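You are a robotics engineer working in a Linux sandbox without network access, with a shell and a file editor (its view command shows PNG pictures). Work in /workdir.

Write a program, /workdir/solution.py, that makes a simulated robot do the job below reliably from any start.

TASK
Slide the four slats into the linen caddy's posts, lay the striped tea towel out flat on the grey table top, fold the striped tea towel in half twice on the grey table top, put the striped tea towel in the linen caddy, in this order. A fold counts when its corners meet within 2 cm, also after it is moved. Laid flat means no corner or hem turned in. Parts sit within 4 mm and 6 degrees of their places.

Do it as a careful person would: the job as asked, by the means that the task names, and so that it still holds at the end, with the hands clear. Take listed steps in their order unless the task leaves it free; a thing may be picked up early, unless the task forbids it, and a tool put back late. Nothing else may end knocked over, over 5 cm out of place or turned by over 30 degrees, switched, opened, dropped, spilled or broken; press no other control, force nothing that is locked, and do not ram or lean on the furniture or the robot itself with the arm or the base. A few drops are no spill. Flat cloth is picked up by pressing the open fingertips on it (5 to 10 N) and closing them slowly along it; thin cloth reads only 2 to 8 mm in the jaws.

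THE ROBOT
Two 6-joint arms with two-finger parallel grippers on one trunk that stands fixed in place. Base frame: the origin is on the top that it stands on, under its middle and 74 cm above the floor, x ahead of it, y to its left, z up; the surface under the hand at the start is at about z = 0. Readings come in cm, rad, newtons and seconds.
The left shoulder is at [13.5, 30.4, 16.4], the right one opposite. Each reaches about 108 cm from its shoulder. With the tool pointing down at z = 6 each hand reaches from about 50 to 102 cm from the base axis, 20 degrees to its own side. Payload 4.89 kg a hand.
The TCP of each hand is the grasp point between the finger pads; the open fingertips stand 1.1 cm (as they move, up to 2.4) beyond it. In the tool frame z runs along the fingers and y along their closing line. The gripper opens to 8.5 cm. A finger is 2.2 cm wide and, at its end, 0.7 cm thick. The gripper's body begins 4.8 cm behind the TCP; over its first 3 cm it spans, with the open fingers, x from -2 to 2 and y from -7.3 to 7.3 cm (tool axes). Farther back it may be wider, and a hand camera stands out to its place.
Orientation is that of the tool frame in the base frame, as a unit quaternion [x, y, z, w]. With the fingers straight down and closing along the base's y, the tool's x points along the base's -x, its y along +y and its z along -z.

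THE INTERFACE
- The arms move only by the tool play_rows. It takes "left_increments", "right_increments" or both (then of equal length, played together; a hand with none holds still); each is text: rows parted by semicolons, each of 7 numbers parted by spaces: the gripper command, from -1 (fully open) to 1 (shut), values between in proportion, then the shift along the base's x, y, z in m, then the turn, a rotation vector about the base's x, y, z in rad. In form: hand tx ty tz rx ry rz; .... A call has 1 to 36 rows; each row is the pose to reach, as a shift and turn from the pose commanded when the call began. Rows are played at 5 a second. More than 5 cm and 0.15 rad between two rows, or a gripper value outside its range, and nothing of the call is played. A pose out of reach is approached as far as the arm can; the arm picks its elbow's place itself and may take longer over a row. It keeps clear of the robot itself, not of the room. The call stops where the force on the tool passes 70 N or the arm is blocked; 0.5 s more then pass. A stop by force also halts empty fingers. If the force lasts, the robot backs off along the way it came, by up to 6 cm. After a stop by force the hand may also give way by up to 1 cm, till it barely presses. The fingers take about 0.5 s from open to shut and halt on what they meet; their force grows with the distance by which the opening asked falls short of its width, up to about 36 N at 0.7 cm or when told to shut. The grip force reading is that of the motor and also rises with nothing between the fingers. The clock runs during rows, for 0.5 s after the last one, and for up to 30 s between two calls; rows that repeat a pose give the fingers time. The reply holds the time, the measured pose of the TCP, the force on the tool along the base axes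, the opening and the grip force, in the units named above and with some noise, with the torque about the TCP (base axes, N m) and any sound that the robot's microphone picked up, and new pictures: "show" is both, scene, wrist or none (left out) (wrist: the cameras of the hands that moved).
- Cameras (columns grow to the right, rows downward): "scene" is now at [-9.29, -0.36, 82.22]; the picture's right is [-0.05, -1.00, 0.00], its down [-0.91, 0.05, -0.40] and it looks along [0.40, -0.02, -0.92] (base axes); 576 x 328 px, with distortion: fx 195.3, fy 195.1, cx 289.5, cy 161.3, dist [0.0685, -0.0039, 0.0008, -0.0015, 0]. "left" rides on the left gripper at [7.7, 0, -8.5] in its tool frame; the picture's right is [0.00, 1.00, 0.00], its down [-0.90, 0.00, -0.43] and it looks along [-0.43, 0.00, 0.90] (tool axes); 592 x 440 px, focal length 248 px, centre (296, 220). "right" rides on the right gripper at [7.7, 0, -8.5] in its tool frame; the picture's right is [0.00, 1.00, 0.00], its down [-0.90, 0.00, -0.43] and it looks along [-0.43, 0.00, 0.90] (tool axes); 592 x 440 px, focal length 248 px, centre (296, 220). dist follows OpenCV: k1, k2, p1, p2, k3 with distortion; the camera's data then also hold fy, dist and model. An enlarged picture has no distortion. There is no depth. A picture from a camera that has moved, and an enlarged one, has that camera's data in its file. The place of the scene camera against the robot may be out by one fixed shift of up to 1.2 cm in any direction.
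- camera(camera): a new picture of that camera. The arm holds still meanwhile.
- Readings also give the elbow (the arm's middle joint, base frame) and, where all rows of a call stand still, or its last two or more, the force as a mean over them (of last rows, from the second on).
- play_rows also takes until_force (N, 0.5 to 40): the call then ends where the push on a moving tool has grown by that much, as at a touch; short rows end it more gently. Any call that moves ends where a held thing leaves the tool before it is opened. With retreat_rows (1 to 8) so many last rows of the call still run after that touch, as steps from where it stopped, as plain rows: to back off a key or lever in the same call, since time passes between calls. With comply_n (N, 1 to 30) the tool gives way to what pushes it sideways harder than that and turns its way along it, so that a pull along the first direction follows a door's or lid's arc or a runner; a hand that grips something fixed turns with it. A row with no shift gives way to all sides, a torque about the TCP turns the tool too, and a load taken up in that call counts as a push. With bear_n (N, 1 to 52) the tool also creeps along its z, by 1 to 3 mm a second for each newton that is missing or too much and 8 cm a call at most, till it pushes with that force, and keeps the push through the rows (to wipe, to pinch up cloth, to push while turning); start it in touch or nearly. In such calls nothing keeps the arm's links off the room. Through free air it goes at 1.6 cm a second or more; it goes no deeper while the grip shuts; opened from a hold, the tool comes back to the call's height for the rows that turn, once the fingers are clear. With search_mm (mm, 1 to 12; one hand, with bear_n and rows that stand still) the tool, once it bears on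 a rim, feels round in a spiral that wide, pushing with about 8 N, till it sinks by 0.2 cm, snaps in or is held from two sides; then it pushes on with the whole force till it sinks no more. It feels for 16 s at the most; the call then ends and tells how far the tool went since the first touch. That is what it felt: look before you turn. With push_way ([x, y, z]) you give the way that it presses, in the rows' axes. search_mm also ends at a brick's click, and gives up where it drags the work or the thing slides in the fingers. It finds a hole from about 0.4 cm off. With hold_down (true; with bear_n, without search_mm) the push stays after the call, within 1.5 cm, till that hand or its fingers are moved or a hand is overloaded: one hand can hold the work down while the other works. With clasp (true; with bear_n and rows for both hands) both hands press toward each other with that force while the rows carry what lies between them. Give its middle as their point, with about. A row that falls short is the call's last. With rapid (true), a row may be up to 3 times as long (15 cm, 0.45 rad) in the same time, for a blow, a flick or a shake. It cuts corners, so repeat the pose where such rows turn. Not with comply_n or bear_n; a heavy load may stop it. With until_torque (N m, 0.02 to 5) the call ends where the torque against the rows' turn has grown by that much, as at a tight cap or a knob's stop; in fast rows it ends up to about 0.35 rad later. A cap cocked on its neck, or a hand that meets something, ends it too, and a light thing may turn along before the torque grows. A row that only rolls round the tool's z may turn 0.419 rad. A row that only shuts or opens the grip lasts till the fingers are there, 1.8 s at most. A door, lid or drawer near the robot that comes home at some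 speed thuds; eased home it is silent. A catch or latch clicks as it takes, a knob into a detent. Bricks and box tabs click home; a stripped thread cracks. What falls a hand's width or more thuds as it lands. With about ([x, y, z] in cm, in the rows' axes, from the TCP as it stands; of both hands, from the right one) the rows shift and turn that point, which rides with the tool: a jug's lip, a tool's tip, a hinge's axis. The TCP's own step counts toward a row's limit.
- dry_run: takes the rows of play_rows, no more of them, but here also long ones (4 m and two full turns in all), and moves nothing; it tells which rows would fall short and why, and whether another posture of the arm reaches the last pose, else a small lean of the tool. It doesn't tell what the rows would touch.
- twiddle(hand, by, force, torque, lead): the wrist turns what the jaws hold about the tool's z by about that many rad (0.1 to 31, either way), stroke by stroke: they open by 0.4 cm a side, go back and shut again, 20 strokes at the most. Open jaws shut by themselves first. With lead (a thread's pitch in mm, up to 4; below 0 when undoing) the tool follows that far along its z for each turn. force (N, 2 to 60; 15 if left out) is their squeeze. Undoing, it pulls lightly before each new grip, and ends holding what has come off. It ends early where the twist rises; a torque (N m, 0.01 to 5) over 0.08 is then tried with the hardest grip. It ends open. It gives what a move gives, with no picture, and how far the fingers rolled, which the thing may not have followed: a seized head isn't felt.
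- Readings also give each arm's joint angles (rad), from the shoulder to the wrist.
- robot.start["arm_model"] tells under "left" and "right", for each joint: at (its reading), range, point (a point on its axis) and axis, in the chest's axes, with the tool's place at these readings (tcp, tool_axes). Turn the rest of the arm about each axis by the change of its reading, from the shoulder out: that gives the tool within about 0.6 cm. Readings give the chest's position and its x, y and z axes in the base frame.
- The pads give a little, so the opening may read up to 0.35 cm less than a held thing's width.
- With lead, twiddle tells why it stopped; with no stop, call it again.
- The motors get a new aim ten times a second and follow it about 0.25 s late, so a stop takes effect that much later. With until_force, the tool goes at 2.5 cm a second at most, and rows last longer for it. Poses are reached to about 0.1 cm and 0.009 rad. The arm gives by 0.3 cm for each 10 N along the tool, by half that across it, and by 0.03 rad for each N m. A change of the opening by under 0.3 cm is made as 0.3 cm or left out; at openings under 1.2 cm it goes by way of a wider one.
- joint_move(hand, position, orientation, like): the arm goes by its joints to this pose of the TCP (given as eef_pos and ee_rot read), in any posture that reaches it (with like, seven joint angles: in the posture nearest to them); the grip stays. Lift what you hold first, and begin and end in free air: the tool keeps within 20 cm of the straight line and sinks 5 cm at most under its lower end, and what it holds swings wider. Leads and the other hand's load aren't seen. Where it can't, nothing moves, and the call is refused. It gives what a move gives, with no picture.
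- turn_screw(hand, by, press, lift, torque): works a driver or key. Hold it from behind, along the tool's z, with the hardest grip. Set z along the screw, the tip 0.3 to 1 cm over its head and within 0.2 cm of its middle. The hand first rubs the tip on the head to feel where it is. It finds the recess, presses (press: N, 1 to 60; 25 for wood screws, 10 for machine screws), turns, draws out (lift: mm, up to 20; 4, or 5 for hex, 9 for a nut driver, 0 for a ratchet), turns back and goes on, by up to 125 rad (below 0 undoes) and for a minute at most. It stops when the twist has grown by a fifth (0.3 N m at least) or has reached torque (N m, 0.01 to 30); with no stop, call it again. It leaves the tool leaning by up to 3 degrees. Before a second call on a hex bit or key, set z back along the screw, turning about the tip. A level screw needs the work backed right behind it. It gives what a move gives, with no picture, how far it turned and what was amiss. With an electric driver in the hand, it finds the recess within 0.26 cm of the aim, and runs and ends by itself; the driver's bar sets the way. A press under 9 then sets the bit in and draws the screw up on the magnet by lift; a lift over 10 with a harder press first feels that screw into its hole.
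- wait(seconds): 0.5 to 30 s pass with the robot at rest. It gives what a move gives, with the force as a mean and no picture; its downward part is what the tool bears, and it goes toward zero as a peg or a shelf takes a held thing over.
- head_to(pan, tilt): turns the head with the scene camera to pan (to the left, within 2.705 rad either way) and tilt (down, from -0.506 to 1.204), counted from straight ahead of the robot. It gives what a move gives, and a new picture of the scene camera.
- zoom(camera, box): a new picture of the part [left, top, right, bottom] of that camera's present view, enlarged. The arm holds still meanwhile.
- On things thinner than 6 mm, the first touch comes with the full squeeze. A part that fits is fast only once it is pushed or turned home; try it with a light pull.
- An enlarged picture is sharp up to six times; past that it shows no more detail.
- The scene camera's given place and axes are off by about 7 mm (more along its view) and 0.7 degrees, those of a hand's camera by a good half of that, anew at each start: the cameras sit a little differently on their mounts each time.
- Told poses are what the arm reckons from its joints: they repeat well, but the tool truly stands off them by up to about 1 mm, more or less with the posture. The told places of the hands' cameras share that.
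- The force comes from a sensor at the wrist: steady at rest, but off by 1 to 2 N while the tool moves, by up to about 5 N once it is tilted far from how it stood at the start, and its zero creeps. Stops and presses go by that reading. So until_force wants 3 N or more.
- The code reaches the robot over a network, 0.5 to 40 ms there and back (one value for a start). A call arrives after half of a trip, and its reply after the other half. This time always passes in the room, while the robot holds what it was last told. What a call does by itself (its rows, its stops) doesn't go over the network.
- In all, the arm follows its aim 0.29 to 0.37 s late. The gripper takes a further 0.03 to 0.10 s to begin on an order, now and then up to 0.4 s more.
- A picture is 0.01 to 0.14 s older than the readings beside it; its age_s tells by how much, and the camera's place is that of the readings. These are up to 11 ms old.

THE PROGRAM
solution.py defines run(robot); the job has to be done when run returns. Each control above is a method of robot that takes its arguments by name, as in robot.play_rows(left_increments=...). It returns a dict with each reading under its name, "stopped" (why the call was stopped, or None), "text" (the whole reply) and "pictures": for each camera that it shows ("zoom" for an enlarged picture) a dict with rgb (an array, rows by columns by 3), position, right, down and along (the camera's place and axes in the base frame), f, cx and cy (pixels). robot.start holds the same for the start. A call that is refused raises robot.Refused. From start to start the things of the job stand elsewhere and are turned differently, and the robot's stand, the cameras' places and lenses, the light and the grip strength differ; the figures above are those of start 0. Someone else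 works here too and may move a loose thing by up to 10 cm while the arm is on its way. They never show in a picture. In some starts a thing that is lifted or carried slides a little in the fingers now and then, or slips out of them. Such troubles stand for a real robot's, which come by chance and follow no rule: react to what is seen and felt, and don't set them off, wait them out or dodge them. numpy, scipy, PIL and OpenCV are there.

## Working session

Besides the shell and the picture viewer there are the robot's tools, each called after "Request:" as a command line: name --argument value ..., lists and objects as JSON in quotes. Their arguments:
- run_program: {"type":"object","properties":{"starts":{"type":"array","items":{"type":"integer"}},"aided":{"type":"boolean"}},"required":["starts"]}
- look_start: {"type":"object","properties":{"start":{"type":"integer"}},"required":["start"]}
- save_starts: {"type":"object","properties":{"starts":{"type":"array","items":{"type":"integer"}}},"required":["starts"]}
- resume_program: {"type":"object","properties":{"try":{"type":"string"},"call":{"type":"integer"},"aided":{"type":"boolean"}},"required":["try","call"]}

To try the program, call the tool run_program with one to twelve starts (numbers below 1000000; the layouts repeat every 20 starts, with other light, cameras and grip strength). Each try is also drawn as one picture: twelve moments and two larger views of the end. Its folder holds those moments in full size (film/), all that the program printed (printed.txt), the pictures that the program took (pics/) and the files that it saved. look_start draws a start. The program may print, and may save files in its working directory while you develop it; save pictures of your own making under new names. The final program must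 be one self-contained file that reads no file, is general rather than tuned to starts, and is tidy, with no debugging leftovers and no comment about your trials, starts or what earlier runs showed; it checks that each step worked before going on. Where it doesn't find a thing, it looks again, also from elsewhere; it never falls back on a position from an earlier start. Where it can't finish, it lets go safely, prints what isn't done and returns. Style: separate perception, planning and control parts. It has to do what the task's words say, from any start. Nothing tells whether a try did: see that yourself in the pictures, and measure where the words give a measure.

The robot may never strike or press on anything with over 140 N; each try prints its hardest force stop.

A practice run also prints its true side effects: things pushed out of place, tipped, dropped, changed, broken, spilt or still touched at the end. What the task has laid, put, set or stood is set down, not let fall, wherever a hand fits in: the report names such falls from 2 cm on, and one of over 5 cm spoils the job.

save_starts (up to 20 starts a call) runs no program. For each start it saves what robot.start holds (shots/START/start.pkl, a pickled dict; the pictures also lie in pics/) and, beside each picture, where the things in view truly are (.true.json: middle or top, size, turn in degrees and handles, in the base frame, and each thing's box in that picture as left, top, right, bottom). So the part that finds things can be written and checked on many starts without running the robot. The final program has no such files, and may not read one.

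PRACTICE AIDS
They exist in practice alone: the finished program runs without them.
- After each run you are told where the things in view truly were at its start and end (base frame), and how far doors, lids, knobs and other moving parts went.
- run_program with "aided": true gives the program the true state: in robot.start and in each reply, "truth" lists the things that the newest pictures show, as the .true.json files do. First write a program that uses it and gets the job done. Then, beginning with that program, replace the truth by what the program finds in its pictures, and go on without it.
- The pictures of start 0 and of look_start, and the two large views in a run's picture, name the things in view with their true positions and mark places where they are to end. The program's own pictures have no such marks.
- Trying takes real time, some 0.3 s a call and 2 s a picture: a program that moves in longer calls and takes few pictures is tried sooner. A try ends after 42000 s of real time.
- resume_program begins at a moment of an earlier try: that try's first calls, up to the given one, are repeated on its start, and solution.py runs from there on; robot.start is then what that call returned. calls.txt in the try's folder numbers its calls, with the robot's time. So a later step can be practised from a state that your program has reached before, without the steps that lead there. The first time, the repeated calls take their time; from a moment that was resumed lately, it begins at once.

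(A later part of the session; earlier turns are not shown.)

```bash
cd /workdir; cat src/10_geometry.py src/20_view.py src/50_poses.py src/60_control.py
```

```text
# ======================================================================================
# Geometry
# ======================================================================================

def unit(vector):
    vector = np.asarray(vector, float)
    return vector / np.maximum(np.linalg.norm(vector, axis=-1, keepdims=True), 1e-9)


def distance(a, b):
    return float(np.linalg.norm(np.subtract(a, b)))


def heading(vector):
    return float(np.arctan2(vector[1], vector[0]))


def direction(angle):
    return np.array([np.cos(angle), np.sin(angle)])


def left_of(vector):
    return np.array([-vector[1], vector[0]])


def at_height(xy, z=0.0):
    return np.array([xy[0], xy[1], z], float)


def wrap(angle, period=2 * np.pi):
    return (angle + period / 2) % period - period / 2


def spin(angle):
    return Rotation.from_rotvec(angle * UP)


def main_axis(points):
    return np.linalg.eigh(np.cov(points.T))[1][:, -1]


def block(middle, half, top):
    """The eight corners of an upright block that stands on the table."""
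    signs = itertools.product((-1, 1), (-1, 1), (0, 1))
    return np.array([[middle[0] + a * half[0], middle[1] + b * half[1], c * top] for a, b, c in signs])


@dataclass(frozen=True)
class Pose:
    place: np.ndarray
    turn: Rotation

    @property
    def yaw(self):
        return heading(self.turn.apply([1.0, 0.0, 0.0]))

    def outward(self, points):
        """From this frame to the base frame."""
        return self.turn.apply(points) + self.place

    def inward(self, points):
        """From the base frame to this frame."""
        return self.turn.inv().apply(np.asarray(points) - self.place)

    def shifted(self, shift):
        return Pose(self.place + shift, self.turn)

    def nudged(self, change):
        """Moved by a shift and a rotation vector, both in its own axes."""
        return Pose(self.outward(change[:3]), self.turn * Rotation.from_rotvec(change[3:]))

    def near(self, other, length, angle):
        return distance(self.place, other.place) < length and (self.turn * other.turn.inv()).magnitude() < angle

    def inverse(self):
        return Pose(self.inward(np.zeros(3)), self.turn.inv())

    def __mul__(self, other):
        return Pose(self.outward(other.place), self.turn * other.turn)


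@dataclass(frozen=True)
class Grid:
    """A map of the table from above: rows run along x and columns along y."""
    low: tuple
    high: tuple
    cell: float

    @property
    def shape(self):
        return tuple(int(round((b - a) / self.cell)) for a, b in zip(self.low, self.high))

    def places(self, cells):
        return np.add(self.low, np.asarray(cells, float) * self.cell)

    def cells(self, places):
        return (np.asarray(places, float)[..., :2] - self.low) / self.cell

    def points(self, z):
        flat = self.places(np.moveaxis(np.indices(self.shape), 0, -1))
        return np.dstack([flat, np.full(self.shape, z)])

    def sample(self, image, places):
        cells = np.moveaxis(self.cells(places), -1, 0)
        return ndimage.map_coordinates(image.astype(np.float32), cells, order=1)


# ======================================================================================
# Perception: pictures
# ======================================================================================

@dataclass(frozen=True)
class View:
    """A picture without distortion; the camera's x is its right, y its down, z its view."""
    rgb: np.ndarray
    camera: Pose
    focal: float
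    centre: np.ndarray

    @staticmethod
    def of(picture):
        axes = np.array([picture["right"], picture["down"], picture["along"]], float)
        camera = Pose(np.array(picture["position"], float), Rotation.from_matrix(axes.T))
        centre = np.array([picture["cx"], picture["cy"]], float) - 0.5
        return View(np.asarray(picture["rgb"]), camera, float(picture["f"]), centre)

    @property
    def size(self):
        return np.array(self.rgb.shape[1::-1])

    def remounted(self, correction):
        return replace(self, camera=self.camera.nudged(correction))

    def pixels(self, points):
        points = np.asarray(points, float)
        local = self.camera.inward(points.reshape(-1, 3)).reshape(points.shape)
        return self.centre + self.focal * local[..., :2] / np.maximum(local[..., 2:], 0.1)

    def shows(self, pixels, margin=0):
        return np.all((pixels >= margin) & (pixels <= self.size - 1 - margin), axis=-1)

    def colours(self, pixels):
        return cv2.remap(self.rgb.astype(np.float32), pixels.astype(np.float32), None,
                         cv2.INTER_LINEAR, borderMode=cv2.BORDER_REPLICATE)

    def from_above(self, grid, z):
        """The picture laid on a level plane, and the cells that it covers."""
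        pixels = self.pixels(grid.points(z))
        return self.colours(pixels), self.shows(pixels)


LIGHTNESS, WARMTH, GREENNESS = range(3)


def tones(rgb):
    """Lightness, warmth (red over blue) and greenness, on a logarithmic scale."""
    red, green, blue = np.moveaxis(np.log(rgb + 12.0), -1, 0)
    return np.stack([(red + green + blue) / 3, red - blue, green - (0.7 * red + 0.3 * blue)], -1)


def tones_against_table(rgb, seen=None):
    """Tones of a picture, counted from those of the table, which is its commonest greyish colour."""
    tone = tones(cv2.GaussianBlur(rgb.astype(np.float32), (0, 0), 0.7))
    samples = tone.reshape(-1, 3) if seen is None else tone[seen]
    counts, bins = np.histogram(samples[:, WARMTH], np.arange(-0.4, 0.25, 0.02))
    warmth = bins[np.argmax(ndimage.uniform_filter1d(counts, 3))] + 0.01
    table = samples[np.abs(samples[:, WARMTH] - warmth) < 0.06]
    return tone - np.median(table if len(table) else samples, axis=0)


# ======================================================================================
# Planning: poses and paths of the hands
# ======================================================================================

def hand_pose(place, yaw, pitch=0.0):
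    """Fingers down, the camera looking toward yaw; a positive pitch makes it look more steeply."""
    return Pose(np.array(place, float), spin(yaw) * Rotation.from_rotvec([0.0, pitch, 0.0]) * FINGERS_DOWN)


def viewpoint(target, yaw, pitch, stand_off):
    """The pose from which a hand's camera sees the target beside the fingers."""
    turn = hand_pose(target, yaw, pitch).turn
    return Pose(target - turn.apply(stand_off * CLEAR_SIGHT + CAMERA_PLACE), turn)


def tip_reach(width):
    """How far the fingertips stand beyond the TCP at this opening."""
    return FINGERTIP - 0.0243 * max(width - 1.07, 0.0) ** 2


def finger_skin(width):
    """Points on the fingers, in the tool frame; they get thicker toward the gripper's body."""
    heights = np.linspace(0.0, 7.0, 15)
    thickness = np.interp(heights, [2.0, 3.7, 5.0], [0.8, 1.5, 3.1])
    return np.array([[x * FINGER_HALF_WIDTH, side * (width / 2 + part * thick), tip_reach(width) - height]
                     for height, thick in zip(heights, thickness)
                     for x, side, part in itertools.product((-1, 0, 1), (-1, 1), np.linspace(0, 1, 6))])


def arm_heading(hand, place):
    offset = np.asarray(place)[:2] - ARM_BASE[hand]
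    return heading(offset) + SIDE[hand] * np.arcsin(min(WRIST_OFFSET / np.linalg.norm(offset), 1.0))


def wrist_angle(hand, place, yaw):
    return wrap(yaw - arm_heading(hand, place))


def easier_yaw(hand, place, yaw):
    """Of the two yaws with the same closing line, the one that twists the wrist less."""
    return yaw if abs(wrist_angle(hand, place, yaw)) <= np.pi / 2 else wrap(yaw + np.pi)


def reach_to_spare(hand, place):
    """How much farther out a hand could go at this height, with its fingers down."""
    stretched = np.sqrt(max(ARM_LENGTH ** 2 - (place[2] + 7.0) ** 2, 0.0)) + 10.0
    return np.hypot(stretched, WRIST_OFFSET) - distance(place[:2], ARM_BASE[hand])


def within_reach(hand, place):
    return distance(place[:2], ARM_BASE[hand]) > LEAST_REACH and reach_to_spare(hand, place) > 1.5


def yaw_and_lean(hand, pose):
    """A hand's turn as a yaw inside the wrist's range and a lean."""
    turn = pose.turn * FINGERS_DOWN.inv()
    yaw = 2 * np.arctan2(*turn.as_quat()[2:])
    yaw = arm_heading(hand, pose.place) + wrist_angle(hand, pose.place, yaw)
    return np.r_[yaw, (spin(-yaw) * turn).as_rotvec()]


def eased(rows):
    """Fractions of a way that speed up and slow down, and never step farther than 1 / rows."""
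    ramp = np.array([0.2, 0.5, 0.8] if rows > 3 else [0.5] if rows > 1 else [])
    steps = np.r_[ramp, np.ones(max(int(np.ceil(rows - 2 * ramp.sum())), 1)), ramp[::-1]]
    return np.cumsum(steps) / steps.sum()


def straight_paths(starts, goals, step):
    """Paths on which the hands arrive together, going at most so many cm in a row."""
    turns = {hand: (yaw_and_lean(hand, starts[hand]), yaw_and_lean(hand, goals[hand])) for hand in goals}
    rows = max(max(distance(starts[hand].place, goals[hand].place), 32 * distance(*turns[hand])) for hand in goals)
    paths = {hand: [] for hand in goals}
    for part, (hand, (first, last)) in itertools.product(eased(rows / step), turns.items()):
        yaw, *lean = first + part * (last - first)
        place = starts[hand].place + part * (goals[hand].place - starts[hand].place)
        paths[hand].append(Pose(place, spin(yaw) * Rotation.from_rotvec(lean) * FINGERS_DOWN))
    return paths


def paths_through(starts, stages, step):
    paths = {hand: [] for hand in stages[0]}
    for before, stage in zip([starts, *stages], stages):
        for hand, path in straight_paths(before, stage, step).items():
            paths[hand] += path
    return paths


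def raised(pose, height):
    return pose.shifted(max(height - pose.place[2], 0.0) * UP)


# ======================================================================================
# Control
# ======================================================================================

MOST_ROWS = 36
CLEAR_HEIGHT = 13.0


class Setback(Exception):
    """A step has not worked; the message says what is amiss."""


class Arms:
    """Moves the two hands and keeps track of what they were last told."""

    def __init__(self, robot):
        self.robot = robot
        self.reading = robot.start
        self.aims = {hand: self.pose(hand) for hand in HANDS}
        self.widths = {hand: min(self.opening(hand), FULL_OPENING) for hand in HANDS}

    def pose(self, hand):
        return Pose(np.array(self.reading[f"{hand}_eef_pos"]), Rotation.from_quat(self.reading[f"{hand}_ee_rot"]))

    def force(self, hand):
        return np.array(self.reading[f"{hand}_wrist_force"])

    def torque(self, hand):
        return np.array(self.reading[f"{hand}_wrist_torque"])

    def opening(self, hand):
        return float(self.reading[f"{hand}_opening"])

    def row(self, hand, pose, width):
        aim = self.aims[hand]
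        numbers = [1 - 2 * width / FULL_OPENING, *(pose.place - aim.place) / 100,
                   *(pose.turn * aim.turn.inv()).as_rotvec()]
        return " ".join(f"{number:.5f}" for number in numbers)

    def follow(self, paths, widths=None, **options):
        """Play paths of equal length, with an opening for each row; returns why they stopped, if so."""
        count = len(next(iter(paths.values())))
        widths = {hand: [self.widths[hand]] * count for hand in paths} | (widths or {})
        for first in range(0, count, MOST_ROWS):
            rows = range(first, min(first + MOST_ROWS, count))
            texts = {f"{hand}_increments": "; ".join(self.row(hand, path[k], widths[hand][k]) for k in rows)
                     for hand, path in paths.items()}
            try:
                self.reading = self.robot.play_rows(**texts, **options)
            except self.robot.Refused as refusal:
                raise Setback(f"a move was refused: {refusal}") from refusal
            stopped = self.reading["stopped"] or ("out of reach" in self.reading["text"] and "a pose is out of reach")
            for hand, path in paths.items():
                self.aims[hand] = self.pose(hand) if stopped else path[rows[-1]]
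                self.widths[hand] = widths[hand][rows[-1]]
            if stopped:
                return stopped
        return None

    def complete(self, paths, width):
        widths = None if width is None else {hand: [width] * len(path) for hand, path in paths.items()}
        stopped = self.follow(paths, widths)
        if stopped:
            raise Setback(stopped)

    def move(self, *stages, step=4.5, width=None):
        """Go straight to each set of poses in turn."""
        self.complete(paths_through(self.aims, stages, step), width)

    def lead(self, *stances, step=2.5, width=None):
        """Take up each of these stances in turn."""
        self.complete(stance_paths([stances[0].of(self.aims), *stances], step), width)

    def travel(self, goals, height=CLEAR_HEIGHT, **options):
        """Go to these poses by a way that keeps above this height."""
        over = {hand: raised(goal, height) for hand, goal in goals.items()}
        stages = [over, goals] if any(goal.place[2] < height - 0.5 for goal in goals.values()) else [goals]
        if any(self.aims[hand].place[2] < height - 0.5 for hand in goals):
            stages.insert(0, {hand: raised(self.aims[hand], height) for hand in goals})
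        self.move(*stages, **options)

    def trim(self, hand, goal):
        """Take out what is left between a hand and its goal."""
        for _ in range(3):
            pose = self.pose(hand)
            if distance(pose.place[:2], goal.place[:2]) < 0.03 and (pose.turn * goal.turn.inv()).magnitude() < 0.003:
                break
            self.aims[hand] = pose
            self.move({hand: goal})

    def shift(self, hands, shift, step=4.5):
        self.move({hand: self.aims[hand].shifted(shift) for hand in hands}, step=step)

    def grip(self, hands, width):
        self.follow({hand: [self.aims[hand]] for hand in hands}, {hand: [width] for hand in hands})

    def rest(self, seconds=0.5):
        self.reading = self.robot.wait(seconds=seconds)

    def push(self, hand, shift, force, step=0.3):
        """Go slowly until the push has grown by this force; tells whether it did."""
        start = self.aims[hand]
        parts = np.linspace(0, 1, int(np.ceil(np.linalg.norm(shift) / step)) + 1)[1:]
        stopped = self.follow({hand: [start.shifted(part * np.asarray(shift)) for part in parts]}, until_force=force)
        if stopped:
            self.aims[hand] = start.shifted(unit(shift) * ((self.pose(hand).place - start.place) @ unit(shift)))
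        return bool(stopped)


class Cameras:
    """Takes enlarged pictures, corrected for how each hand camera truly sits on its mount."""

    def __init__(self, robot, arms):
        self.robot = robot
        self.arms = arms
        self.whole = {name: View.of(picture) for name, picture in robot.start["pictures"].items()}
        self.corrections = {name: np.zeros(6) for name in self.whole}

    def look(self, name, points):
        """A picture of the part of the camera's view that holds these points."""
        whole = self.whole[name]
        if name in HANDS:
            mount = Pose(CAMERA_PLACE, Rotation.from_matrix(CAMERA_AXES.T))
            whole = replace(whole, camera=self.arms.pose(name) * mount)
        pixels = whole.pixels(points)
        low = np.clip(pixels.min(axis=0) - 8, 0, whole.size - 100)
        high = np.clip(pixels.max(axis=0) + 8, low + 60, whole.size)
        reply = self.robot.zoom(camera=name, box=[int(edge) for edge in (*low, *high)])
        return View.of(reply["pictures"]["zoom"]).remounted(self.corrections[name])
```

```bash
cd /workdir; cat src/70_survey.py src/72_slats.py; cat dev/harness.py dev/common.py dev/y5.py
```

```text
# ======================================================================================
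# The job: keeping track of the caddy
# ======================================================================================

OUT_OF_SIGHT = {LEFT: hand_pose([58.0, 30.0, 36.0], 0.0), RIGHT: hand_pose([58.0, -12.0, 36.0], 0.0)}
OUT_OF_THE_WAY = {LEFT: hand_pose([48.0, 54.0, 30.0], 0.0), RIGHT: hand_pose([48.0, -42.0, 30.0], 0.0)}
FAR_ASIDE = OUT_OF_THE_WAY | {RIGHT: hand_pose([48.0, -66.0, 30.0], 0.0)}
WORK_AREA = block((45.0, -3.0), (30.0, 62.0), POST_TOP)


class CaddyWatch:
    """Knows where the caddy is, which of its sides are filled, and where the loose slats are."""

    def __init__(self, arms, cameras):
        self.arms, self.cameras = arms, cameras
        self.caddy = None
        self.filled = set()
        self.loose = []

    def seated(self, caddy=None):
        return [slots(caddy or self.caddy)[side] for side in sorted(self.filled)]

    def overview(self):
        self.arms.travel(OUT_OF_SIGHT)
        return self.cameras.look("scene", WORK_AREA)

    def view_from(self, hand, pose, points):
        self.arms.travel(OUT_OF_THE_WAY | {hand: pose})
        self.arms.rest()
        return self.cameras.look(hand, points)

    def search(self):
        """Find the caddy roughly: from the head, or failing that from a hand."""
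        caddy = spot_caddy(self.overview())
        for y in (10.0, 35.0, -15.0):
            caddy = caddy or spot_caddy(self.view_from(LEFT, viewpoint([45.0, y, 0.0], 0.0, 0.1, 46.0), WORK_AREA))
        if caddy is None:
            raise Setback("the caddy is not to be seen")
        self.caddy = self.turned_like_before(caddy)

    def turned_like_before(self, caddy):
        before = self.caddy.pose.yaw if self.caddy else 0.0
        return caddy.at(Pose(caddy.pose.place, spin(before + wrap(caddy.pose.yaw - before, np.pi))))

    def surroundings(self):
        return self.caddy.pose.outward(block((0.0, 0.0), CADDY_HALF + 2.5, POST_TOP))

    def sighting(self, view, freedom, least=0.75):
        """The caddy fitted to a picture, from where it was or else from where it is spotted."""
        for spot in (lambda _: self.caddy, spot_caddy):
            guess = spot(view)
            if guess is not None:
                guess = self.turned_like_before(guess)
                fit = fit_body([view], guess, freedom, [*self.seated(guess), *self.loose])
                if fit.agreement > least:
                    return fit
        return None

    def viewpoints(self, hand):
        """Poses round the caddy from which this hand sees it; those farther aside come first."""
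        for aside, yaw, side in itertools.product((15.0, 6.0), (0.0, -np.pi / 2, -np.pi / 4), (1, -1)):
            yaw *= SIDE[hand]
            pose = viewpoint(self.caddy.pose.place + at_height(side * aside * left_of(direction(yaw)), 3.0), yaw, 0.1, 36.0)
            if within_reach(hand, pose.place) and distance(pose.place, OUT_OF_THE_WAY[OTHER[hand]].place) > 20.0:
                yield pose

    def calibrate(self, hand):
        """Look at the caddy from several sides to learn how this hand's camera is mounted."""
        correction = self.cameras.corrections[hand] = np.zeros(6)
        views = [self.view_from(hand, pose, self.surroundings()) for pose in itertools.islice(self.viewpoints(hand), 4)]
        for least in (0.5, 0.75):
            fits = [self.sighting(view.remounted(correction), NEARLY_ON_TABLE, least) for view in views]
            sightings = [replace(fit.matches[0], view=view) for view, fit in zip(views, fits) if fit]
            correction, caddy, error = calibrate(sightings, self.caddy)
        if len(sightings) < 3 or error > 0.6:
            raise Setback(f"the {hand} camera's views of the caddy don't agree")
        self.cameras.corrections[hand], self.caddy = correction, caddy

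    def measure(self, hand=LEFT, aside=0.0):
        """Look at the caddy from above and take its place from that."""
        for _ in range(2):
            pose = viewpoint(self.caddy.pose.place + [0.0, aside, 3.0], 0.0, 0.1, 38.0)
            view = self.view_from(hand, pose, self.surroundings())
            fit = self.sighting(view, ON_TABLE)
            if fit:
                self.caddy = fit.body
                return view
            self.search()
        raise Setback("the caddy can't be made out clearly")

    def check_slats(self):
        """Measure the caddy and forget every slat that isn't where it should be."""
        view = self.measure(aside=5.0)
        for side in sorted(self.filled):
            slot = slots(self.caddy)[side]
            others = [self.caddy, *self.loose, *(slots(self.caddy)[other] for other in self.filled - {side})]
            fit = fit_body([view], slot, ON_TABLE / 20, others, 5)
            if fit.agreement < 0.5 or not fit.body.pose.near(slot.pose, SLAT_THICKNESS + 0.2, 0.1):
                self.filled.remove(side)
        if self.loose:
            view = self.cameras.look(LEFT, np.concatenate([slat.corners() for slat in self.loose]))
            fits = [fit_body([view], slat, ON_TABLE / 10, self.beside(slat), 5) for slat in self.loose]
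            self.loose = [slat for slat, fit in zip(self.loose, fits) if fit.agreement > 0.5]

    def beside(self, slat):
        return [self.caddy, *self.seated(), *(other for other in self.loose if other is not slat)]

    def missing(self):
        """The lengths of the slats that aren't accounted for."""
        return set(Counter(map(slat_length, slots(self.caddy))) - Counter(map(slat_length, self.seated() + self.loose)))

    def inspect(self, place, yaw):
        """Look for slats round a place, from above it and from both sides of this direction."""
        middle, yaw = at_height(place, 2.0), easier_yaw(LEFT, place, yaw)
        poses = [viewpoint(middle + at_height(aside * left_of(direction(yaw))), yaw, 0.1, 40.0)
                 for aside in np.linspace(-18.0, 18.0, 13)]
        poses = [pose for pose in poses if within_reach(LEFT, pose.place)]
        if len(poses) < 5:
            return
        above = min(poses[2:-2], key=lambda pose: distance(pose.place, middle))
        views = [self.view_from(LEFT, pose, block(place, (18.0, 18.0), POST_TOP))
                 for pose in (poses[0], above, poses[-1])]
        while self.missing():
            found = find_slats(views, middle, self.caddy, self.seated() + self.loose, self.missing())
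            known = len(self.filled) + len(self.loose)
            for slat in found:
                sides = {side for side, slot in enumerate(slots(self.caddy)) if sits_in(slat, slot)}
                self.filled |= sides
                self.loose += [] if sides or slat_length(slat) not in self.missing() else [slat]
            if len(self.filled) + len(self.loose) == known:
                break

    def take_stock(self, last_seen=None):
        """Account for all four slats, looking first where one was last seen and then everywhere."""
        self.check_slats()
        if self.missing() and last_seen is not None:
            self.inspect(last_seen.place, last_seen.yaw)
        if self.missing():
            known = [*self.seated(), *self.loose]
            patches = spot_green(self.overview())
            patches.sort(key=lambda patch: any(slat.gap([at_height(patch[0], 3.0)]) < 3.0 for slat in known))
            for place, yaw in patches:
                if self.missing():
                    self.inspect(place, yaw)


# ======================================================================================
# The job: the slats
# ======================================================================================

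class SlatFitter:
    """Slides the slats into the posts with the left hand."""

    def __init__(self, arms, cameras, watch):
        self.arms, self.cameras, self.watch = arms, cameras, watch
        self.last_seen = None

    def fit_all(self):
        for _ in range(20):
            try:
                self.watch.take_stock(self.last_seen)
                if len(self.watch.filled) == 4:
                    return
                self.advance(*self.next_slat())
            except Setback as setback:
                print(f"Trying a slat again: {setback}")
                self.let_go()
        raise Setback("a slat won't go into its posts")

    def next_slat(self):
        """The loose slat that is nearest to the caddy, the way to take it and the side for it."""
        watch = self.watch
        choices = [(slat, side) for slat in watch.loose for side, slot in enumerate(slots(watch.caddy))
                   if side not in watch.filled and slat_length(slot) == slat_length(slat)]
        if not choices:
            raise Setback("a slat is not to be found")
        slat, side = min(choices, key=lambda choice: distance(choice[0].pose.place, watch.caddy.pose.place))
        return slat, slat_grasp(slat, watch.beside(slat)), side

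    def advance(self, slat, grasp, side):
        """Bring a slat one step nearer: free it, lay it flat, stand it up or slide it in."""
        grasp = self.approach(slat, grasp)
        held = grasp.pose.inward(self.last_seen.place)
        if grasp.room < 0.0 and not grasp.by_faces:
            self.draw_clear(slat, grasp)
            return
        self.pick(slat, grasp)
        if grasp.by_faces:
            self.slide_in(slat, held, side)
        elif grasp.lean > 1.25 and self.arms.opening(LEFT) > SLAT_HEIGHT - 0.4:
            self.stand_up(held)
        else:
            self.set_on_floor(LEFT, held)

    def approach(self, slat, grasp):
        """Stop over the slat and make sure that it is still there."""
        others = self.watch.beside(slat)
        self.watch.loose = [other for other in self.watch.loose if other is not slat]
        self.last_seen = slat.pose
        self.arms.travel({LEFT: grasp.pose.shifted(12.0 * UP)}, width=grasp.width)
        fit = fit_body([self.cameras.look(LEFT, slat.corners())], slat, ON_TABLE / 10, others, 6)
        if fit.agreement < 0.35:
            raise Setback("the slat has been moved")
        if grasp.lean > 0.1:
            return grasp
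        self.last_seen = fit.body.pose
        return slat_grasp(fit.body, others)

    def pick(self, slat, grasp):
        arms = self.arms
        arms.move({LEFT: grasp.pose.nudged([0.0, 0.0, -4.5, 0.0, 0.0, 0.0])})
        unladen = arms.force(LEFT)[2]
        if arms.push(LEFT, grasp.pose.place - arms.aims[LEFT].place, 5.0, step=0.5):
            if distance(arms.pose(LEFT).place, grasp.pose.place) > (1.5 if grasp.by_faces else 0.4):
                raise Setback("the fingers don't get round the slat")
            arms.shift([LEFT], 0.25 * UP)
        arms.grip([LEFT], 0.0)
        if arms.opening(LEFT) > grasp.span + 0.6:
            self.release(LEFT)
            raise Setback("the fingers have closed on more than the slat")
        self.check_hold(LEFT)
        start = arms.aims[LEFT]
        self.carry(LEFT, start.shifted(1.5 * UP))
        if arms.force(LEFT)[2] < unladen - 4.0:
            arms.move({LEFT: start}, step=0.5)
            self.release(LEFT)
            raise Setback("the slat doesn't come up alone")
        self.carry(LEFT, start.shifted((CARRY_HEIGHT - slat.corners()[:, 2].min()) * UP))

    def holds(self, hand):
        return self.arms.widths[hand] == 0.0 and self.arms.opening(hand) > SLAT_THICKNESS / 2

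    def check_hold(self, hand):
        if not self.holds(hand):
            raise Setback("the slat is not in the fingers")

    def carry(self, hand, *poses):
        try:
            self.arms.move(*({hand: pose} for pose in poses), step=3.0)
        finally:
            self.last_seen = self.arms.pose(hand)
        self.check_hold(hand)

    def slide_in(self, slat, held, side):
        arms, watch = self.arms, self.watch
        home = holding_pose(LEFT, held, slots(watch.caddy)[side].pose, arms.aims[LEFT].yaw + np.pi)
        inward = unit(at_height(watch.caddy.pose.place - slots(watch.caddy)[side].pose.place))
        self.carry(LEFT, home.shifted(3.0 * inward + (CARRY_HEIGHT - CADDY_FLOOR) * UP))
        in_hand = slat.at(arms.pose(LEFT) * Pose(held, FINGERS_DOWN))
        view = self.cameras.look(LEFT, watch.surroundings())
        fit = fit_body([view], watch.caddy, ON_TABLE / 10, [in_hand, *watch.seated()], 5)
        if fit.agreement < 0.3 or distance(fit.body.pose.place, watch.caddy.pose.place) > 0.25:
            watch.measure()
            home = holding_pose(LEFT, held, slots(watch.caddy)[side].pose, home.yaw + np.pi)
        self.carry(LEFT, home.shifted((CARRY_HEIGHT - CADDY_FLOOR) * UP))
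        self.find_grooves(home)
        arms.push(LEFT, (home.place[2] - 0.6 - arms.aims[LEFT].place[2]) * UP, 10.0, step=0.4)
        if self.holds(LEFT) and abs(arms.pose(LEFT).place[2] - home.place[2]) < 0.3:
            watch.filled.add(side)
        self.release(LEFT)

    def find_grooves(self, home):
        """Lower the slat gently, a little to one side or the other until it enters both posts."""
        arms = self.arms
        rim = home.shifted((POST_TOP - CADDY_FLOOR) * UP)
        arms.push(LEFT, (rim.place[2] + 0.35 - arms.aims[LEFT].place[2]) * UP, 4.0)
        for along, across, turn in GROOVE_SEARCH:
            self.check_hold(LEFT)
            height = max(arms.aims[LEFT].place[2] + 0.15, rim.place[2] + 0.4)
            goal = raised(rim.nudged([along, across, 0.0, 0.0, 0.0, turn]), height)
            arms.move({LEFT: goal})
            arms.trim(LEFT, goal)
            if not arms.push(LEFT, (rim.place[2] - 1.2 - height) * UP, 3.5, step=0.2):
                return
            arms.shift([LEFT], 0.2 * UP)
        raise Setback("the slat doesn't enter the grooves")

    def release(self, hand):
        self.arms.grip([hand], min(self.arms.opening(hand) + SLAT_OPENING - SLAT_THICKNESS, FULL_OPENING))
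        self.arms.move({hand: raised(self.arms.aims[hand], CLEAR_HEIGHT)}, step=3.0)

    def set_on_floor(self, hand, held):
        """Set a slat down slantwise in the middle of the caddy, where there is room all round it."""
        spot = self.watch.caddy.pose * Pose((CARRY_HEIGHT + SLAT_HEIGHT / 2) * UP, spin(0.55))
        self.carry(hand, holding_pose(hand, held, spot, self.arms.aims[hand].yaw + np.pi))
        self.arms.push(hand, -(CARRY_HEIGHT + SLAT_HEIGHT / 2) * UP, 4.0, step=0.4)
        self.release(hand)

    def stand_up(self, held):
        """Pass a slat that is held flat to the right hand, which stands it on its edge."""
        arms = self.arms
        place = at_height(self.watch.caddy.pose.place, CARRY_HEIGHT + SLAT_HEIGHT / 2)
        giver, taker = handover_poses(place, held)
        self.carry(LEFT, giver)
        taken, taker = taker.inward(place), arms.pose(LEFT) * giver.inverse() * taker
        arms.move({RIGHT: taker.nudged([0.0, 0.0, -7.0, 0.0, 0.0, 0.0])}, width=SLAT_OPENING + 1.0)
        arms.push(RIGHT, taker.place - arms.aims[RIGHT].place, 5.0, step=0.5)
        arms.grip([RIGHT], 0.0)
        self.check_hold(RIGHT)
        arms.grip([LEFT], SLAT_HEIGHT + 1.5)
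        arms.move({LEFT: arms.aims[LEFT].nudged([0.0, 0.0, -8.0, 0.0, 0.0, 0.0])}, {LEFT: OUT_OF_THE_WAY[LEFT]})
        self.set_on_floor(RIGHT, taken)

    def draw_clear(self, slat, grasp):
        """Slide a lying slat away from its neighbours with the fingertips."""
        arms, others = self.arms, self.watch.beside(slat)
        ways = [side * at_height(left_of(direction(slat.pose.yaw))) for side in (-1, 1)]
        way = max(ways, key=lambda each: min(thing.gap([at_height(slat.pose.place + 4 * each, 4.0)]) for thing in others))
        arms.move({LEFT: Pose(slat.pose.place + (FINGERTIP + 3.0) * UP, grasp.pose.turn)}, width=0.5)
        arms.push(LEFT, -4.0 * UP, 4.0)
        arms.shift([LEFT], -0.1 * UP)
        arms.push(LEFT, 3.0 * way, 8.0)
        self.release(LEFT)

    def let_go(self):
        """After a setback: empty hands draw back, and a slat that is still held is set down."""
        arms = self.arms
        holder = next((hand for hand in HANDS if self.holds(hand)), None)
        for hand in set(HANDS) - {holder}:
            if arms.aims[hand].place[2] < 2 * CLEAR_HEIGHT:
                arms.grip([hand], max(arms.widths[hand], SLAT_OPENING))
                arms.move({hand: arms.aims[hand].nudged([0.0, 0.0, -8.0, 0.0, 0.0, 0.0])})
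            if holder:
                arms.travel({hand: OUT_OF_THE_WAY[hand]})
        if holder:
            try:
                self.set_on_floor(holder, np.array([0.0, 0.0, SLAT_HEIGHT / 2 - SLAT_BITE]))
            except Setback:
                self.release(holder)


# ---------------- development harness ----------------
import pickle, time, sys, traceback, os
np.set_printoptions(precision=2, suppress=True, linewidth=200)
_LOG = open('log.txt', 'w', buffering=1)
def log(*a): print(*a, file=_LOG)
class Spy:
    def __init__(s, robot):
        s._r = robot; s.start = robot.start; s.Refused = robot.Refused; s.n = 0; s.last = robot.start; s.truth = robot.start.get('truth')
    def __getattr__(s, name):
        f = getattr(s._r, name)
        def call(**kw):
            who = '/'.join(fr.name for fr in traceback.extract_stack()[:-1] if fr.filename == traceback.extract_stack()[-1].filename and fr.name not in ('run', 'follow', 'traced', '<listcomp>', '<dictcomp>', '<genexpr>', '<lambda>'))[-48:]
            try: r = f(**kw)
            except Exception as e:
                log('REFUSED', who, name, repr(e)[:300]); raise
            s.n += 1
            if 'clock' in r:
                s.last = r
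                hs = [h for h in HANDS if h + '_increments' in kw] or (HANDS if name != 'dry_run' else [])
                log('#%d t=%.1f %s' % (s.n, r['clock'], who), *['| %s %s y%.1f F%s T%s op%s' % (h[0], r[h + '_eef_pos'], np.degrees(wrap(Pose(0, Rotation.from_quat(r[h + '_ee_rot'])).yaw + np.pi)), r[h + '_wrist_force'], r[h + '_wrist_torque'], r[h + '_opening']) for h in hs], ('STOP ' + r['stopped'][:90]) if r['stopped'] else '')
                extra = [l for l in r['text'].split('\n') if not l.startswith(('clock', 'left_', 'right_', 'chest', 'head', 'stopped', 'left joints', 'right joints'))]
                if extra: log('  NOTE', *extra)
            for cam, pic in (r.get('pictures') or {}).items():
                s.truth = r.get('truth')
                pickle.dump(dict(pic=pic, cam=kw.get('camera'), who=who, truth=s.truth, last={k: v for k, v in s.last.items() if k not in ('pictures', 'text', 'truth')}), open('snap_%03d.pkl' % s.n, 'wb'))
                log('#%d PIC %s %s' % (s.n, kw.get('camera'), who), *[(t['own_corners'], t['lies_open'], t['top_z']) for t in s.truth or [] if 'own_corners' in t and SHOW_TOWEL])
            return r
        return call
SHOW_TOWEL = False
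def brief(x):
    if isinstance(x, Pose): return 'P(%s y%.2f)' % (x.place.round(2), np.degrees(x.yaw))
    if isinstance(x, Body): return 'B' + brief(x.pose) + str(np.degrees(x.pose.turn.as_euler('ZYX'))[1:].round(1))
    if isinstance(x, Fit): return 'Fit(%s a=%.2f n=%d)' % (brief(x.body), x.agreement, sum(m.expected for m in x.matches))
    if isinstance(x, dict): return '{' + ', '.join('%s: %s' % (k, brief(v)) for k, v in x.items()) + '}'
    if isinstance(x, (list, tuple)): return '[' + ', '.join(brief(v) for v in x[:8]) + ']'
    if isinstance(x, np.ndarray): return str(x.round(2).tolist()) if x.size <= 16 else 'arr%s' % (x.shape,)
    if isinstance(x, (float, np.floating)): return '%.3f' % x
    if x is None or isinstance(x, (str, int, bool, np.bool_)): return str(x)
    if hasattr(x, '__dataclass_fields__') and not isinstance(x, (View, EdgeMatches, Grid)): return type(x).__name__ + '(' + ', '.join(brief(getattr(x, k)) for k in x.__dataclass_fields__) + ')'
    return type(x).__name__
def trace(owner, *names):
    for name in names:
        f = globals().get(name) if owner is None else getattr(owner, name, None)
        if f is None: continue
        def make(f, name):
            def traced(*a, **k):
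                t = time.process_time()
                try: r = f(*a, **k)
                except Setback as e:
                    log('  !', name, 'SETBACK', e); raise
                log('  >', name, brief(r)[:600], '(%.1fs)' % (time.process_time() - t)); return r
            return traced
        if owner is None: globals()[name] = make(f, name)
        else: setattr(owner, name, make(f, name))
def prepared(robot):
    spy = Spy(robot)
    if set(spy.start.get('pictures') or {}) != {'scene', 'left', 'right'} or 'left_eef_pos' not in spy.start:
        st = dict(spy.wait(seconds=0.5)); st['pictures'] = {c: spy.camera(camera=c)['pictures'][c] for c in ('left', 'right', 'scene')}; st['truth'] = spy.truth; spy.start = st
    return spy
def seed():
    import re
    return int(re.findall(r'start(\d+)', os.getcwd())[-1])
SHOW_TOWEL = True
N = int(os.path.basename(os.getcwd())[:3])
trace(None, 'find_room', 'hem_ends', 'first_hold', 'second_hold', 'overhang_in'); trace(ClothHands, 'tighten', 'pinch')
def describe(t, tag):
    log('TOWEL', tag, 'area %.2f' % (t.area / TOWEL_LONG / TOWEL_SHORT), 'size', t.size(), 'uneven %.1f' % t.unevenness(), 'oblong', t.oblong().round(1).tolist(), [(c.place.round(1).tolist(), round(float(c.score), 2)) for c in t.corners if c.score > 0.3]); return t
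_look = TowelFolder.look
TowelFolder.look = lambda self, *a: describe(_look(self, *a), '')
def true_corners(robot):
    return np.array([t['own_corners'] for t in robot.truth if 'own_corners' in t][0])
def true_overhang(view, room, x):
    c = true_corners(SPY[0]); c = c[(c[:, 1] < room.right + 2) & (c[:, 2] < 4)]
    if not len(c): return 2.8
    o = np.sign(room.right - c[:, 1]) * np.hypot(room.right - c[:, 1], 1.1 * np.minimum(c[:, 2] - 0.1, 0))
    log('TEST overhang', o); return o.mean()
def peek(tag=''):
    s = SPY[0]; p = np.array(s.last['right_eef_pos']); log('TEST', tag, Hold.of({RIGHT: Pose(p, Rotation.from_quat(s.last['right_ee_rot']))}).poses()[RIGHT].outward(FINGERTIP * UP), s.last['right_opening'])
    SPY[1].look('scene', np.r_[block(p - [3, 0, 0], (15, 18), 0), [p + [0, 0, 5]]])
SPY = []
def run(robot):
    try: go(robot)
    except Setback as e: print('FAILED', e)
def begin(robot):
    robot = prepared(robot); SPY.append(robot); arms = Arms(robot); cams = Cameras(robot, arms); watch = CaddyWatch(arms, cams)
    SPY.append(cams)
    return arms, cams, watch, TowelFolder(arms, cams, watch)
def stage(name): log('STAGE', name, SPY[0].n)
T0 = time.time()
class TooSlow(Exception): pass
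ARCH = dict(
 A=[(0.2, 10.0, 0.6), (0.5, 18.5, 0.0), (0.8, 13.0, -0.5), (0.96, 5.0, -1.0)],
 B=[(0.2, 10.0, 0.6), (0.5, 18.5, 0.0), (0.7, 15.0, -0.9), (0.85, 11.0, -1.25), (0.96, 6.0, -1.15)],
 C=[(0.2, 10.0, 0.6), (0.5, 18.5, 0.0), (0.7, 15.0, -0.9, 0, -0.3), (0.85, 11.0, -1.25, 0, -0.6), (0.96, 6.0, -1.15)],
 D=[(0.2, 10.0, 0.6), (0.5, 18.5, 0.0), (0.7, 15.0, -0.9, 0, 0.25), (0.85, 11.0, -1.25, 0, 0.3), (0.96, 6.0, -1.15)],
 E=[(0.2, 10.0, 0.6), (0.5, 18.5, 0.0, -0.5), (0.8, 13.0, -0.7, -0.6), (0.96, 5.0, -1.0)],
 F=[(0.2, 10.0, 0.6, 0, -0.3), (0.5, 18.5, 0.0, 0, -0.45), (0.8, 13.0, -0.5, 0, -0.45), (0.96, 5.0, -1.0)])
def closeups(f, place):
    f.watch.view_from(RIGHT, viewpoint(at_height(place - [3, 3]), 0.0, 0.15, 28.0), block(place - [3, 3], (7, 8), 0))
def peek(tag=''):
    s = SPY[0]; p = np.array(s.last['right_eef_pos']); tip = Pose(p, Rotation.from_quat(s.last['right_ee_rot'])).outward(FINGERTIP * UP); log('TEST', tag, tip, s.last['right_opening'])
    if tag in ('hanging', 'wall', 'in'): SPY[1].look('scene', np.r_[block(p, (15, 18), 0), [p + [0, 0, 5]]])
    elif tag.startswith(('arch', 'mid')): SPY[1].look('scene', block(tip - [3, 8, 0], (11, 14), tip[2] + 2))
    else: SPY[1].look(RIGHT, SPY[1].arms.pose(RIGHT).outward(block((-1, 0), (8, 7), 0.1) + [0, 0, 3]))
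_turn = turnover_holds
def turnover_holds(hold, laid):
    arms = SPY[1].arms
    for name in TUNE['trials']:
        TUNE['arch'] = ARCH[name]; holds = _turn(hold, replace(laid, z=2.6))
        arms.lead(*holds[:-2], step=2.2); peek('mid' + name)
        arms.lead(*holds[-2:], step=2.2); peek('arch' + name)
        TUNE['arch'] = ARCH['A']
        arms.lead(*_turn(hold, laid)[-2::-1], replace(hold, y=hold.y + 1.0, z=2.5, tilt=1.0), step=3.5)
    TUNE['arch'] = ARCH[TUNE['last']]; holds = _turn(hold, laid); del TUNE['arch']
    return holds
def go(robot):
    arms, cams, watch, f = begin(robot)
    arms.grip(HANDS, 2.2)
    watch.search(); watch.calibrate(LEFT); watch.calibrate(RIGHT)
    for h in HANDS: log('CORR', h, *cams.corrections[h])
    SlatFitter(arms, cams, watch).fit_all(); log('CADDY', *watch.caddy.pose.place, watch.caddy.pose.yaw); stage('slats')
    look = f.look
    def timed(*a):
        if time.time() - T0 > 50 * 60: raise TooSlow()
        return look(*a)
    f.look = timed
    for k in range(2):
        TUNE.clear(); TUNE.update(aside=[4.7, 3.7][seed() // 2 % 2], over=1.5, stow_aside=[2.2, 3.0][seed() // 4 % 2], low=[1.3, 1.8][seed() % 3 == 0], keep=[1.0, 0.0][seed() % 6 == 1],
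            last='CB'[seed() // 6 % 2], trials=('ABCDEF' * 2)[seed() // 2 % 6:][:6] if (seed() + k) % 2 else '')
        log('TEST', TUNE)
        try:
            if k:
                t = f.look_into_caddy()
                if t: f.take_out(t)
            t = f.spread(); stage('flat')
            t = f.fold_lengthwise(t); stage('fold1')
            t = f.fold_across(t); stage('fold2'); closeups(f, t.oblong()[FAR_LEFT])
            t = f.stow(t); t and describe(t, 'caddy'); stage('stowed')
        except Setback as e:
            print('ROUND FAILED', e); log('SETBACK', e); f.let_go()
        except TooSlow:
            return
```

```bash
cd /workdir; cat dev/lp.sh dev/lg.sh; for s in 109 119; do echo == $s; cat runs/065_start$s/printed.txt | tail -8; grep -n -B4 -A1 "out of reach" runs/065_start$s/log.txt | cut -c1-330 | head -30; done
```

```text
#!/bin/bash
# compact: truth at pictures, targets, towel
grep -h "PIC\|TARGETS\|TOWEL\|STAGE\|NOTE\|TEST\|/grip\|beak/shift\|SETBACK" /workdir/runs/$1/log.txt | grep -v "prepared\|stops so far" | sed 's/PIC [a-z]* go//; s/\/look//g; s/ T\[[^]]*\]//g; s/ F\[[^]]*\]//g; s/array//g; s/t=[0-9.]* go//' | uniq -f2 | cut -c1-${2:-170}
#!/bin/bash
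# lg.sh run from to
awk -v a=$2 -v b=$3 '/^#/{n=substr($1,2)+0} n>=a&&n<=b' /workdir/runs/$1/log.txt | grep -v "peek" | sed 's/ T\[[^]]*\]//g; s/stopped in row//; s/the force on the tool changed.*//' | cut -c1-${4:-210}
== 109
Trying a slat again: stopped in row 9 (left hand): the held thing left the tool; the commanded pose is now the measured one
Spreading the towel again: a pose is out of reach
Spreading the towel again: the fingers don't get hold of the towel
Spreading the towel again: the fingers don't get hold of the towel
Spreading the towel again: the fingers don't get hold of the towel
Spreading the towel again: the fingers don't get hold of the towel
223-#209 PIC right go/spread/timed/look/overview/look ([[49.2, -37.9, 0.1], [26.5, -21.3, 2.4], [55.2, -51.1, 0.1], [28.6, -67.8, 0.3]], 0.56, 3.9)
224-TOWEL  area 0.72 size [19.35 47.43 31.14 58.2 ] uneven 11.2 oblong [[18.4, -10.4], [37.5, -7.3], [55.3, -51.3], [28.8, -67.7]] [([25.3, -62.2], 0.64), ([28.9, -67.5], 1.0), ([55.1, -51.2], 1.03), ([49.1, -38.0], 0.41)]
225-  > hem_ends {left: Corner([20.85, -29.82], [-0.8, -0.6], [-0.34, 0.94], 0.000, 0.725), right: Corner([55.13, -51.2], [-0.51, 0.86], [-0.75, -0.66], 1.031, 1.000)} (0.0s)
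226-#210 t=328.0 go/spread/take_hem/pinch/travel/move/complete | l [21.88, -20.69, 14.7] y-176.7 F[0.1, 0.1, 0.2] T[-0.04, 0.03, -0.01] op3.68 | r [52.64, -48.52, 15.65] y110.7 F[0.2, 0.2, 0.0] T[-0.01, 0.04, 0.02] op3.64 
227:  NOTE left hand out of reach, approached as far as the arm can: row 25 (row 25: the arm would meet the other arm; short by 3.9 cm and 0.157 rad) right hand out of reach, approached as far as the arm can: row 25 (row 25: the arm would meet the other arm; short by 0.8 cm and 0.052 rad)
228:  ! pinch SETBACK a pose is out of reach
229-#211 t=328.8 go/spread/let_go/grip | l [21.93, -20.66, 14.71] y-176.6 F[-0.1, 0.2, 0.0] T[-0.05, 0.0, -0.01] op3.68 
== 119
Trying a slat again: stopped in row 10 (left hand): the held thing left the tool; the commanded pose is now the measured one
Trying a slat again: the slat has been moved
Spreading the towel again: a pose is out of reach
495-#436 t=856.1 go/spread/take_up/trail/shake | r [43.93, -11.95, 57.41] y90.0 F[-0.5, -0.3, -0.5] T[0.02, -0.08, -0.02] op0.24 
496-#437 t=858.1 go/spread/take_up/trail/shake/rest | l [47.95, 53.92, 30.04] y0.1 F[0.2, -0.5, 0.4] T[0.09, 0.0, -0.04] op8.51 | r [43.97, -11.97, 57.4] y90.0 F[-0.8, 0.1, -0.5] T[-0.03, -0.13, -0.03] op0.24 
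497-#438 t=863.7 go/spread/take_up/trail/move/complete | r [44.04, -65.99, 3.2] y90.2 F[-1.4, 1.8, 4.9] T[0.08, -0.07, -0.01] op0.24 
498-#439 t=868.2 take_up/timed/look/overview/travel/move/complete | l [49.14, -14.08, 44.39] y0.1 F[0.7, 0.0, 0.4] T[0.05, 0.09, -0.01] op8.51 
499:  NOTE left hand out of reach, approached as far as the arm can: row 19 (row 19: joint 3 at its end (1 is at the shoulder); short by 0.4 cm and 0.0 rad)
500-#440 t=869.4 go/spread/let_go/grip | l [49.14, -14.05, 44.38] y0.1 F[0.6, 0.1, 0.4] T[0.03, 0.08, -0.02] op3.63 
```

```bash
cd /workdir; cat runs/065_start114/printed.txt | tail; cat dev/slatlog.py | head -40; grep -n "STAGE\|CADDY" runs/065_start114/log.txt
```

```text
Trying a slat again: stopped in row 11 (left hand): the held thing left the tool; the commanded pose is now the measured one
from lib import *
run=sys.argv[1]; last=None
for p in pics(run):
    if not int(sys.argv[2])<=int(p)<=int(sys.argv[3]): continue
    r=rec(run,p); T=r['truth']
    s=[(t['name'][0],t['centre'],t['yaw'])+tuple(v for k,v in t.items() if 'tilt' in k or 'lean' in k) for t in T if 'green' in t['name'] or (t['name']=='linen caddy' and 'centre' in t)]
    print(p,r['who'][-40:],[x for x in s if not last or x not in last]); last=(last or [])+s
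385:CADDY 47.16035485214998 7.3405669867552215 -3.438875840880773e-05 0.018355841324939108
386:STAGE slats 381
450:STAGE flat 432
473:STAGE fold1 451
507:STAGE fold2 478
549:STAGE stowed 512
```

```bash
cd /workdir/dev; python3 slatlog.py 065_start114 0 385 | cut -c1-220 | head -70; cd ..; awk '/^#/{n=substr($1,2)+0} n<382' runs/065_start114/log.txt | grep -o "t=[0-9.]* [a-z_/]*" | awk '{print $2}' | sed 's/.*fit_all\///' | sort | uniq -c | sort -rn | head
```

```text
003 go/search/overview/look [('l', [50.5, 7.5, 3.2], 90.0, 0), ('l', [52.5, 23.0, 3.3], 176.0, 0), ('s', [52.8, 26.4, 3.3], 176.0, 0), ('s', [53.0, 29.8, 3.3], 176.0, 0), ('l', [53.3, 33.2, 3.3], 176.0, 0)]
006 go/calibrate/view_from/look []
009 go/calibrate/view_from/look []
012 go/calibrate/view_from/look []
015 go/calibrate/view_from/look []
018 go/calibrate/view_from/look []
021 go/calibrate/view_from/look []
024 go/calibrate/view_from/look []
027 go/calibrate/view_from/look []
030 stock/check_slats/measure/view_from/look []
032 go/fit_all/take_stock/overview/look []
035 it_all/take_stock/inspect/view_from/look []
038 it_all/take_stock/inspect/view_from/look []
041 it_all/take_stock/inspect/view_from/look []
043 go/fit_all/advance/approach/look []
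050 go/fit_all/advance/slide_in/look [('l', [50.4, -0.6, 10.6], -180.0, 0)]
063 stock/check_slats/measure/view_from/look [('l', [50.5, -3.5, 3.3], -180.0, 0)]
064 go/fit_all/take_stock/check_slats/look []
066 go/fit_all/advance/approach/look []
073 go/fit_all/advance/slide_in/look [('s', [61.6, 7.6, 10.6], 90.0, 0)]
086 stock/check_slats/measure/view_from/look [('s', [64.5, 7.5, 3.3], 90.0, 0)]
087 go/fit_all/take_stock/check_slats/look []
089 go/fit_all/advance/approach/look []
096 go/fit_all/advance/slide_in/look [('s', [39.6, 7.5, 10.2], 90.0, 0), ('l', [53.3, 33.3, 3.3], 176.0, 0)]
109 stock/check_slats/measure/view_from/look [('s', [36.5, 7.5, 3.3], 90.0, 0)]
110 go/fit_all/take_stock/check_slats/look []
113 it_all/take_stock/inspect/view_from/look []
116 it_all/take_stock/inspect/view_from/look []
119 it_all/take_stock/inspect/view_from/look []
121 go/fit_all/advance/approach/look []
128 go/fit_all/advance/slide_in/look [('l', [49.8, 7.5, 3.2], 90.0, 0), ('l', [50.0, -3.4, 3.3], -180.0, 0), ('s', [63.8, 7.7, 3.3], 90.0, 0), ('s', [39.5, 7.4, 11.3], 90.0, 4)]
131 /advance/slide_in/measure/view_from/look [('s', [55.2, 7.4, 30.9], -180.0, 2)]
144 stock/check_slats/measure/view_from/look [('s', [35.8, 7.4, 3.3], 90.0, 0)]
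145 go/fit_all/take_stock/check_slats/look []
148 it_all/take_stock/inspect/view_from/look []
151 it_all/take_stock/inspect/view_from/look []
154 it_all/take_stock/inspect/view_from/look []
156 go/fit_all/advance/approach/look []
163 go/fit_all/advance/slide_in/look [('l', [49.3, 7.5, 3.2], 91.0, 0), ('l', [49.4, -3.4, 3.3], -179.0, 0), ('s', [63.3, 7.8, 3.3], 91.0, 0), ('s', [38.7, 7.4, 10.6], 90.0, 4)]
166 /advance/slide_in/measure/view_from/look [('s', [54.5, 7.5, 29.5], -180.0, 2)]
172 stock/check_slats/measure/view_from/look [('s', [47.2, 7.5, 3.3], 147.0, 0)]
173 go/fit_all/take_stock/check_slats/look []
176 it_all/take_stock/inspect/view_from/look []
179 it_all/take_stock/inspect/view_from/look []
182 it_all/take_stock/inspect/view_from/look []
184 go/fit_all/advance/approach/look []
191 go/fit_all/advance/slide_in/look [('s', [38.3, 7.4, 10.1], 91.0, 0)]
204 stock/check_slats/measure/view_from/look [('s', [35.3, 7.3, 3.3], 91.0, 0)]
205 go/fit_all/take_stock/check_slats/look []
208 it_all/take_stock/inspect/view_from/look []
211 it_all/take_stock/inspect/view_from/look []
214 it_all/take_stock/inspect/view_from/look []
216 go/fit_all/advance/approach/look []
223 go/fit_all/advance/slide_in/look [('l', [48.4, 7.6, 3.2], 91.0, 0), ('l', [48.8, -3.4, 3.3], -179.0, 0), ('s', [62.4, 7.8, 3.3], 91.0, 0), ('s', [38.3, 7.4, 11.1], 91.0, 4)]
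278 stock/check_slats/measure/view_from/look [('l', [48.3, 7.6, 3.2], 90.0, 0), ('l', [48.6, -3.4, 3.3], -179.0, 0), ('s', [62.3, 7.7, 3.3], 90.0, 0), ('s', [35.6, 7.4, 3.3], 91.0, 0)]
279 go/fit_all/take_stock/check_slats/look []
282 it_all/take_stock/inspect/view_from/look []
285 it_all/take_stock/inspect/view_from/look []
288 it_all/take_stock/inspect/view_from/look []
290 go/fit_all/advance/approach/look []
297 go/fit_all/advance/slide_in/look [('l', [48.2, 7.6, 3.2], 90.0, 0), ('l', [48.5, -3.4, 3.3], -179.0, 0), ('s', [62.2, 7.7, 3.3], 90.0, 0), ('s', [37.3, 7.3, 11.3], 90.0, 0)]
316 stock/check_slats/measure/view_from/look [('s', [34.4, 7.2, 3.3], 90.0, 0)]
317 go/fit_all/take_stock/check_slats/look []
320 it_all/take_stock/inspect/view_from/look []
323 it_all/take_stock/inspect/view_from/look []
326 it_all/take_stock/inspect/view_from/look []
328 go/fit_all/advance/approach/look []
335 go/fit_all/advance/slide_in/look [('l', [47.2, 7.5, 3.2], 91.0, 0), ('l', [47.5, -3.5, 3.3], -179.0, 0), ('s', [61.1, 7.7, 3.3], 91.0, 0), ('s', [37.2, 7.2, 11.1], 91.0, 4)]
338 /advance/slide_in/measure/view_from/look [('s', [53.2, 7.5, 30.7], 180.0, 10)]
351 stock/check_slats/measure/view_from/look [('l', [47.2, 7.4, 3.2], 91.0, 0), ('l', [47.6, -3.6, 3.3], -179.0, 0), ('s', [33.3, 7.1, 3.3], 91.0, 0)]
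     49 advance/slide_in/find_grooves/trim/move/complete
     26 advance/slide_in/find_grooves/push
     24 take_stock/inspect/view_from/rest
     24 ake_stock/inspect/view_from/travel/move/complete
     20 advance/slide_in/carry/move/complete
     20 advance/pick/carry/move/complete
     17 _all/advance/slide_in/find_grooves/move/complete
     11 ll/take_stock/check_slats/measure/view_from/rest
     11 eck_slats/measure/view_from/travel/move/complete
     10 advance/pick/push
```

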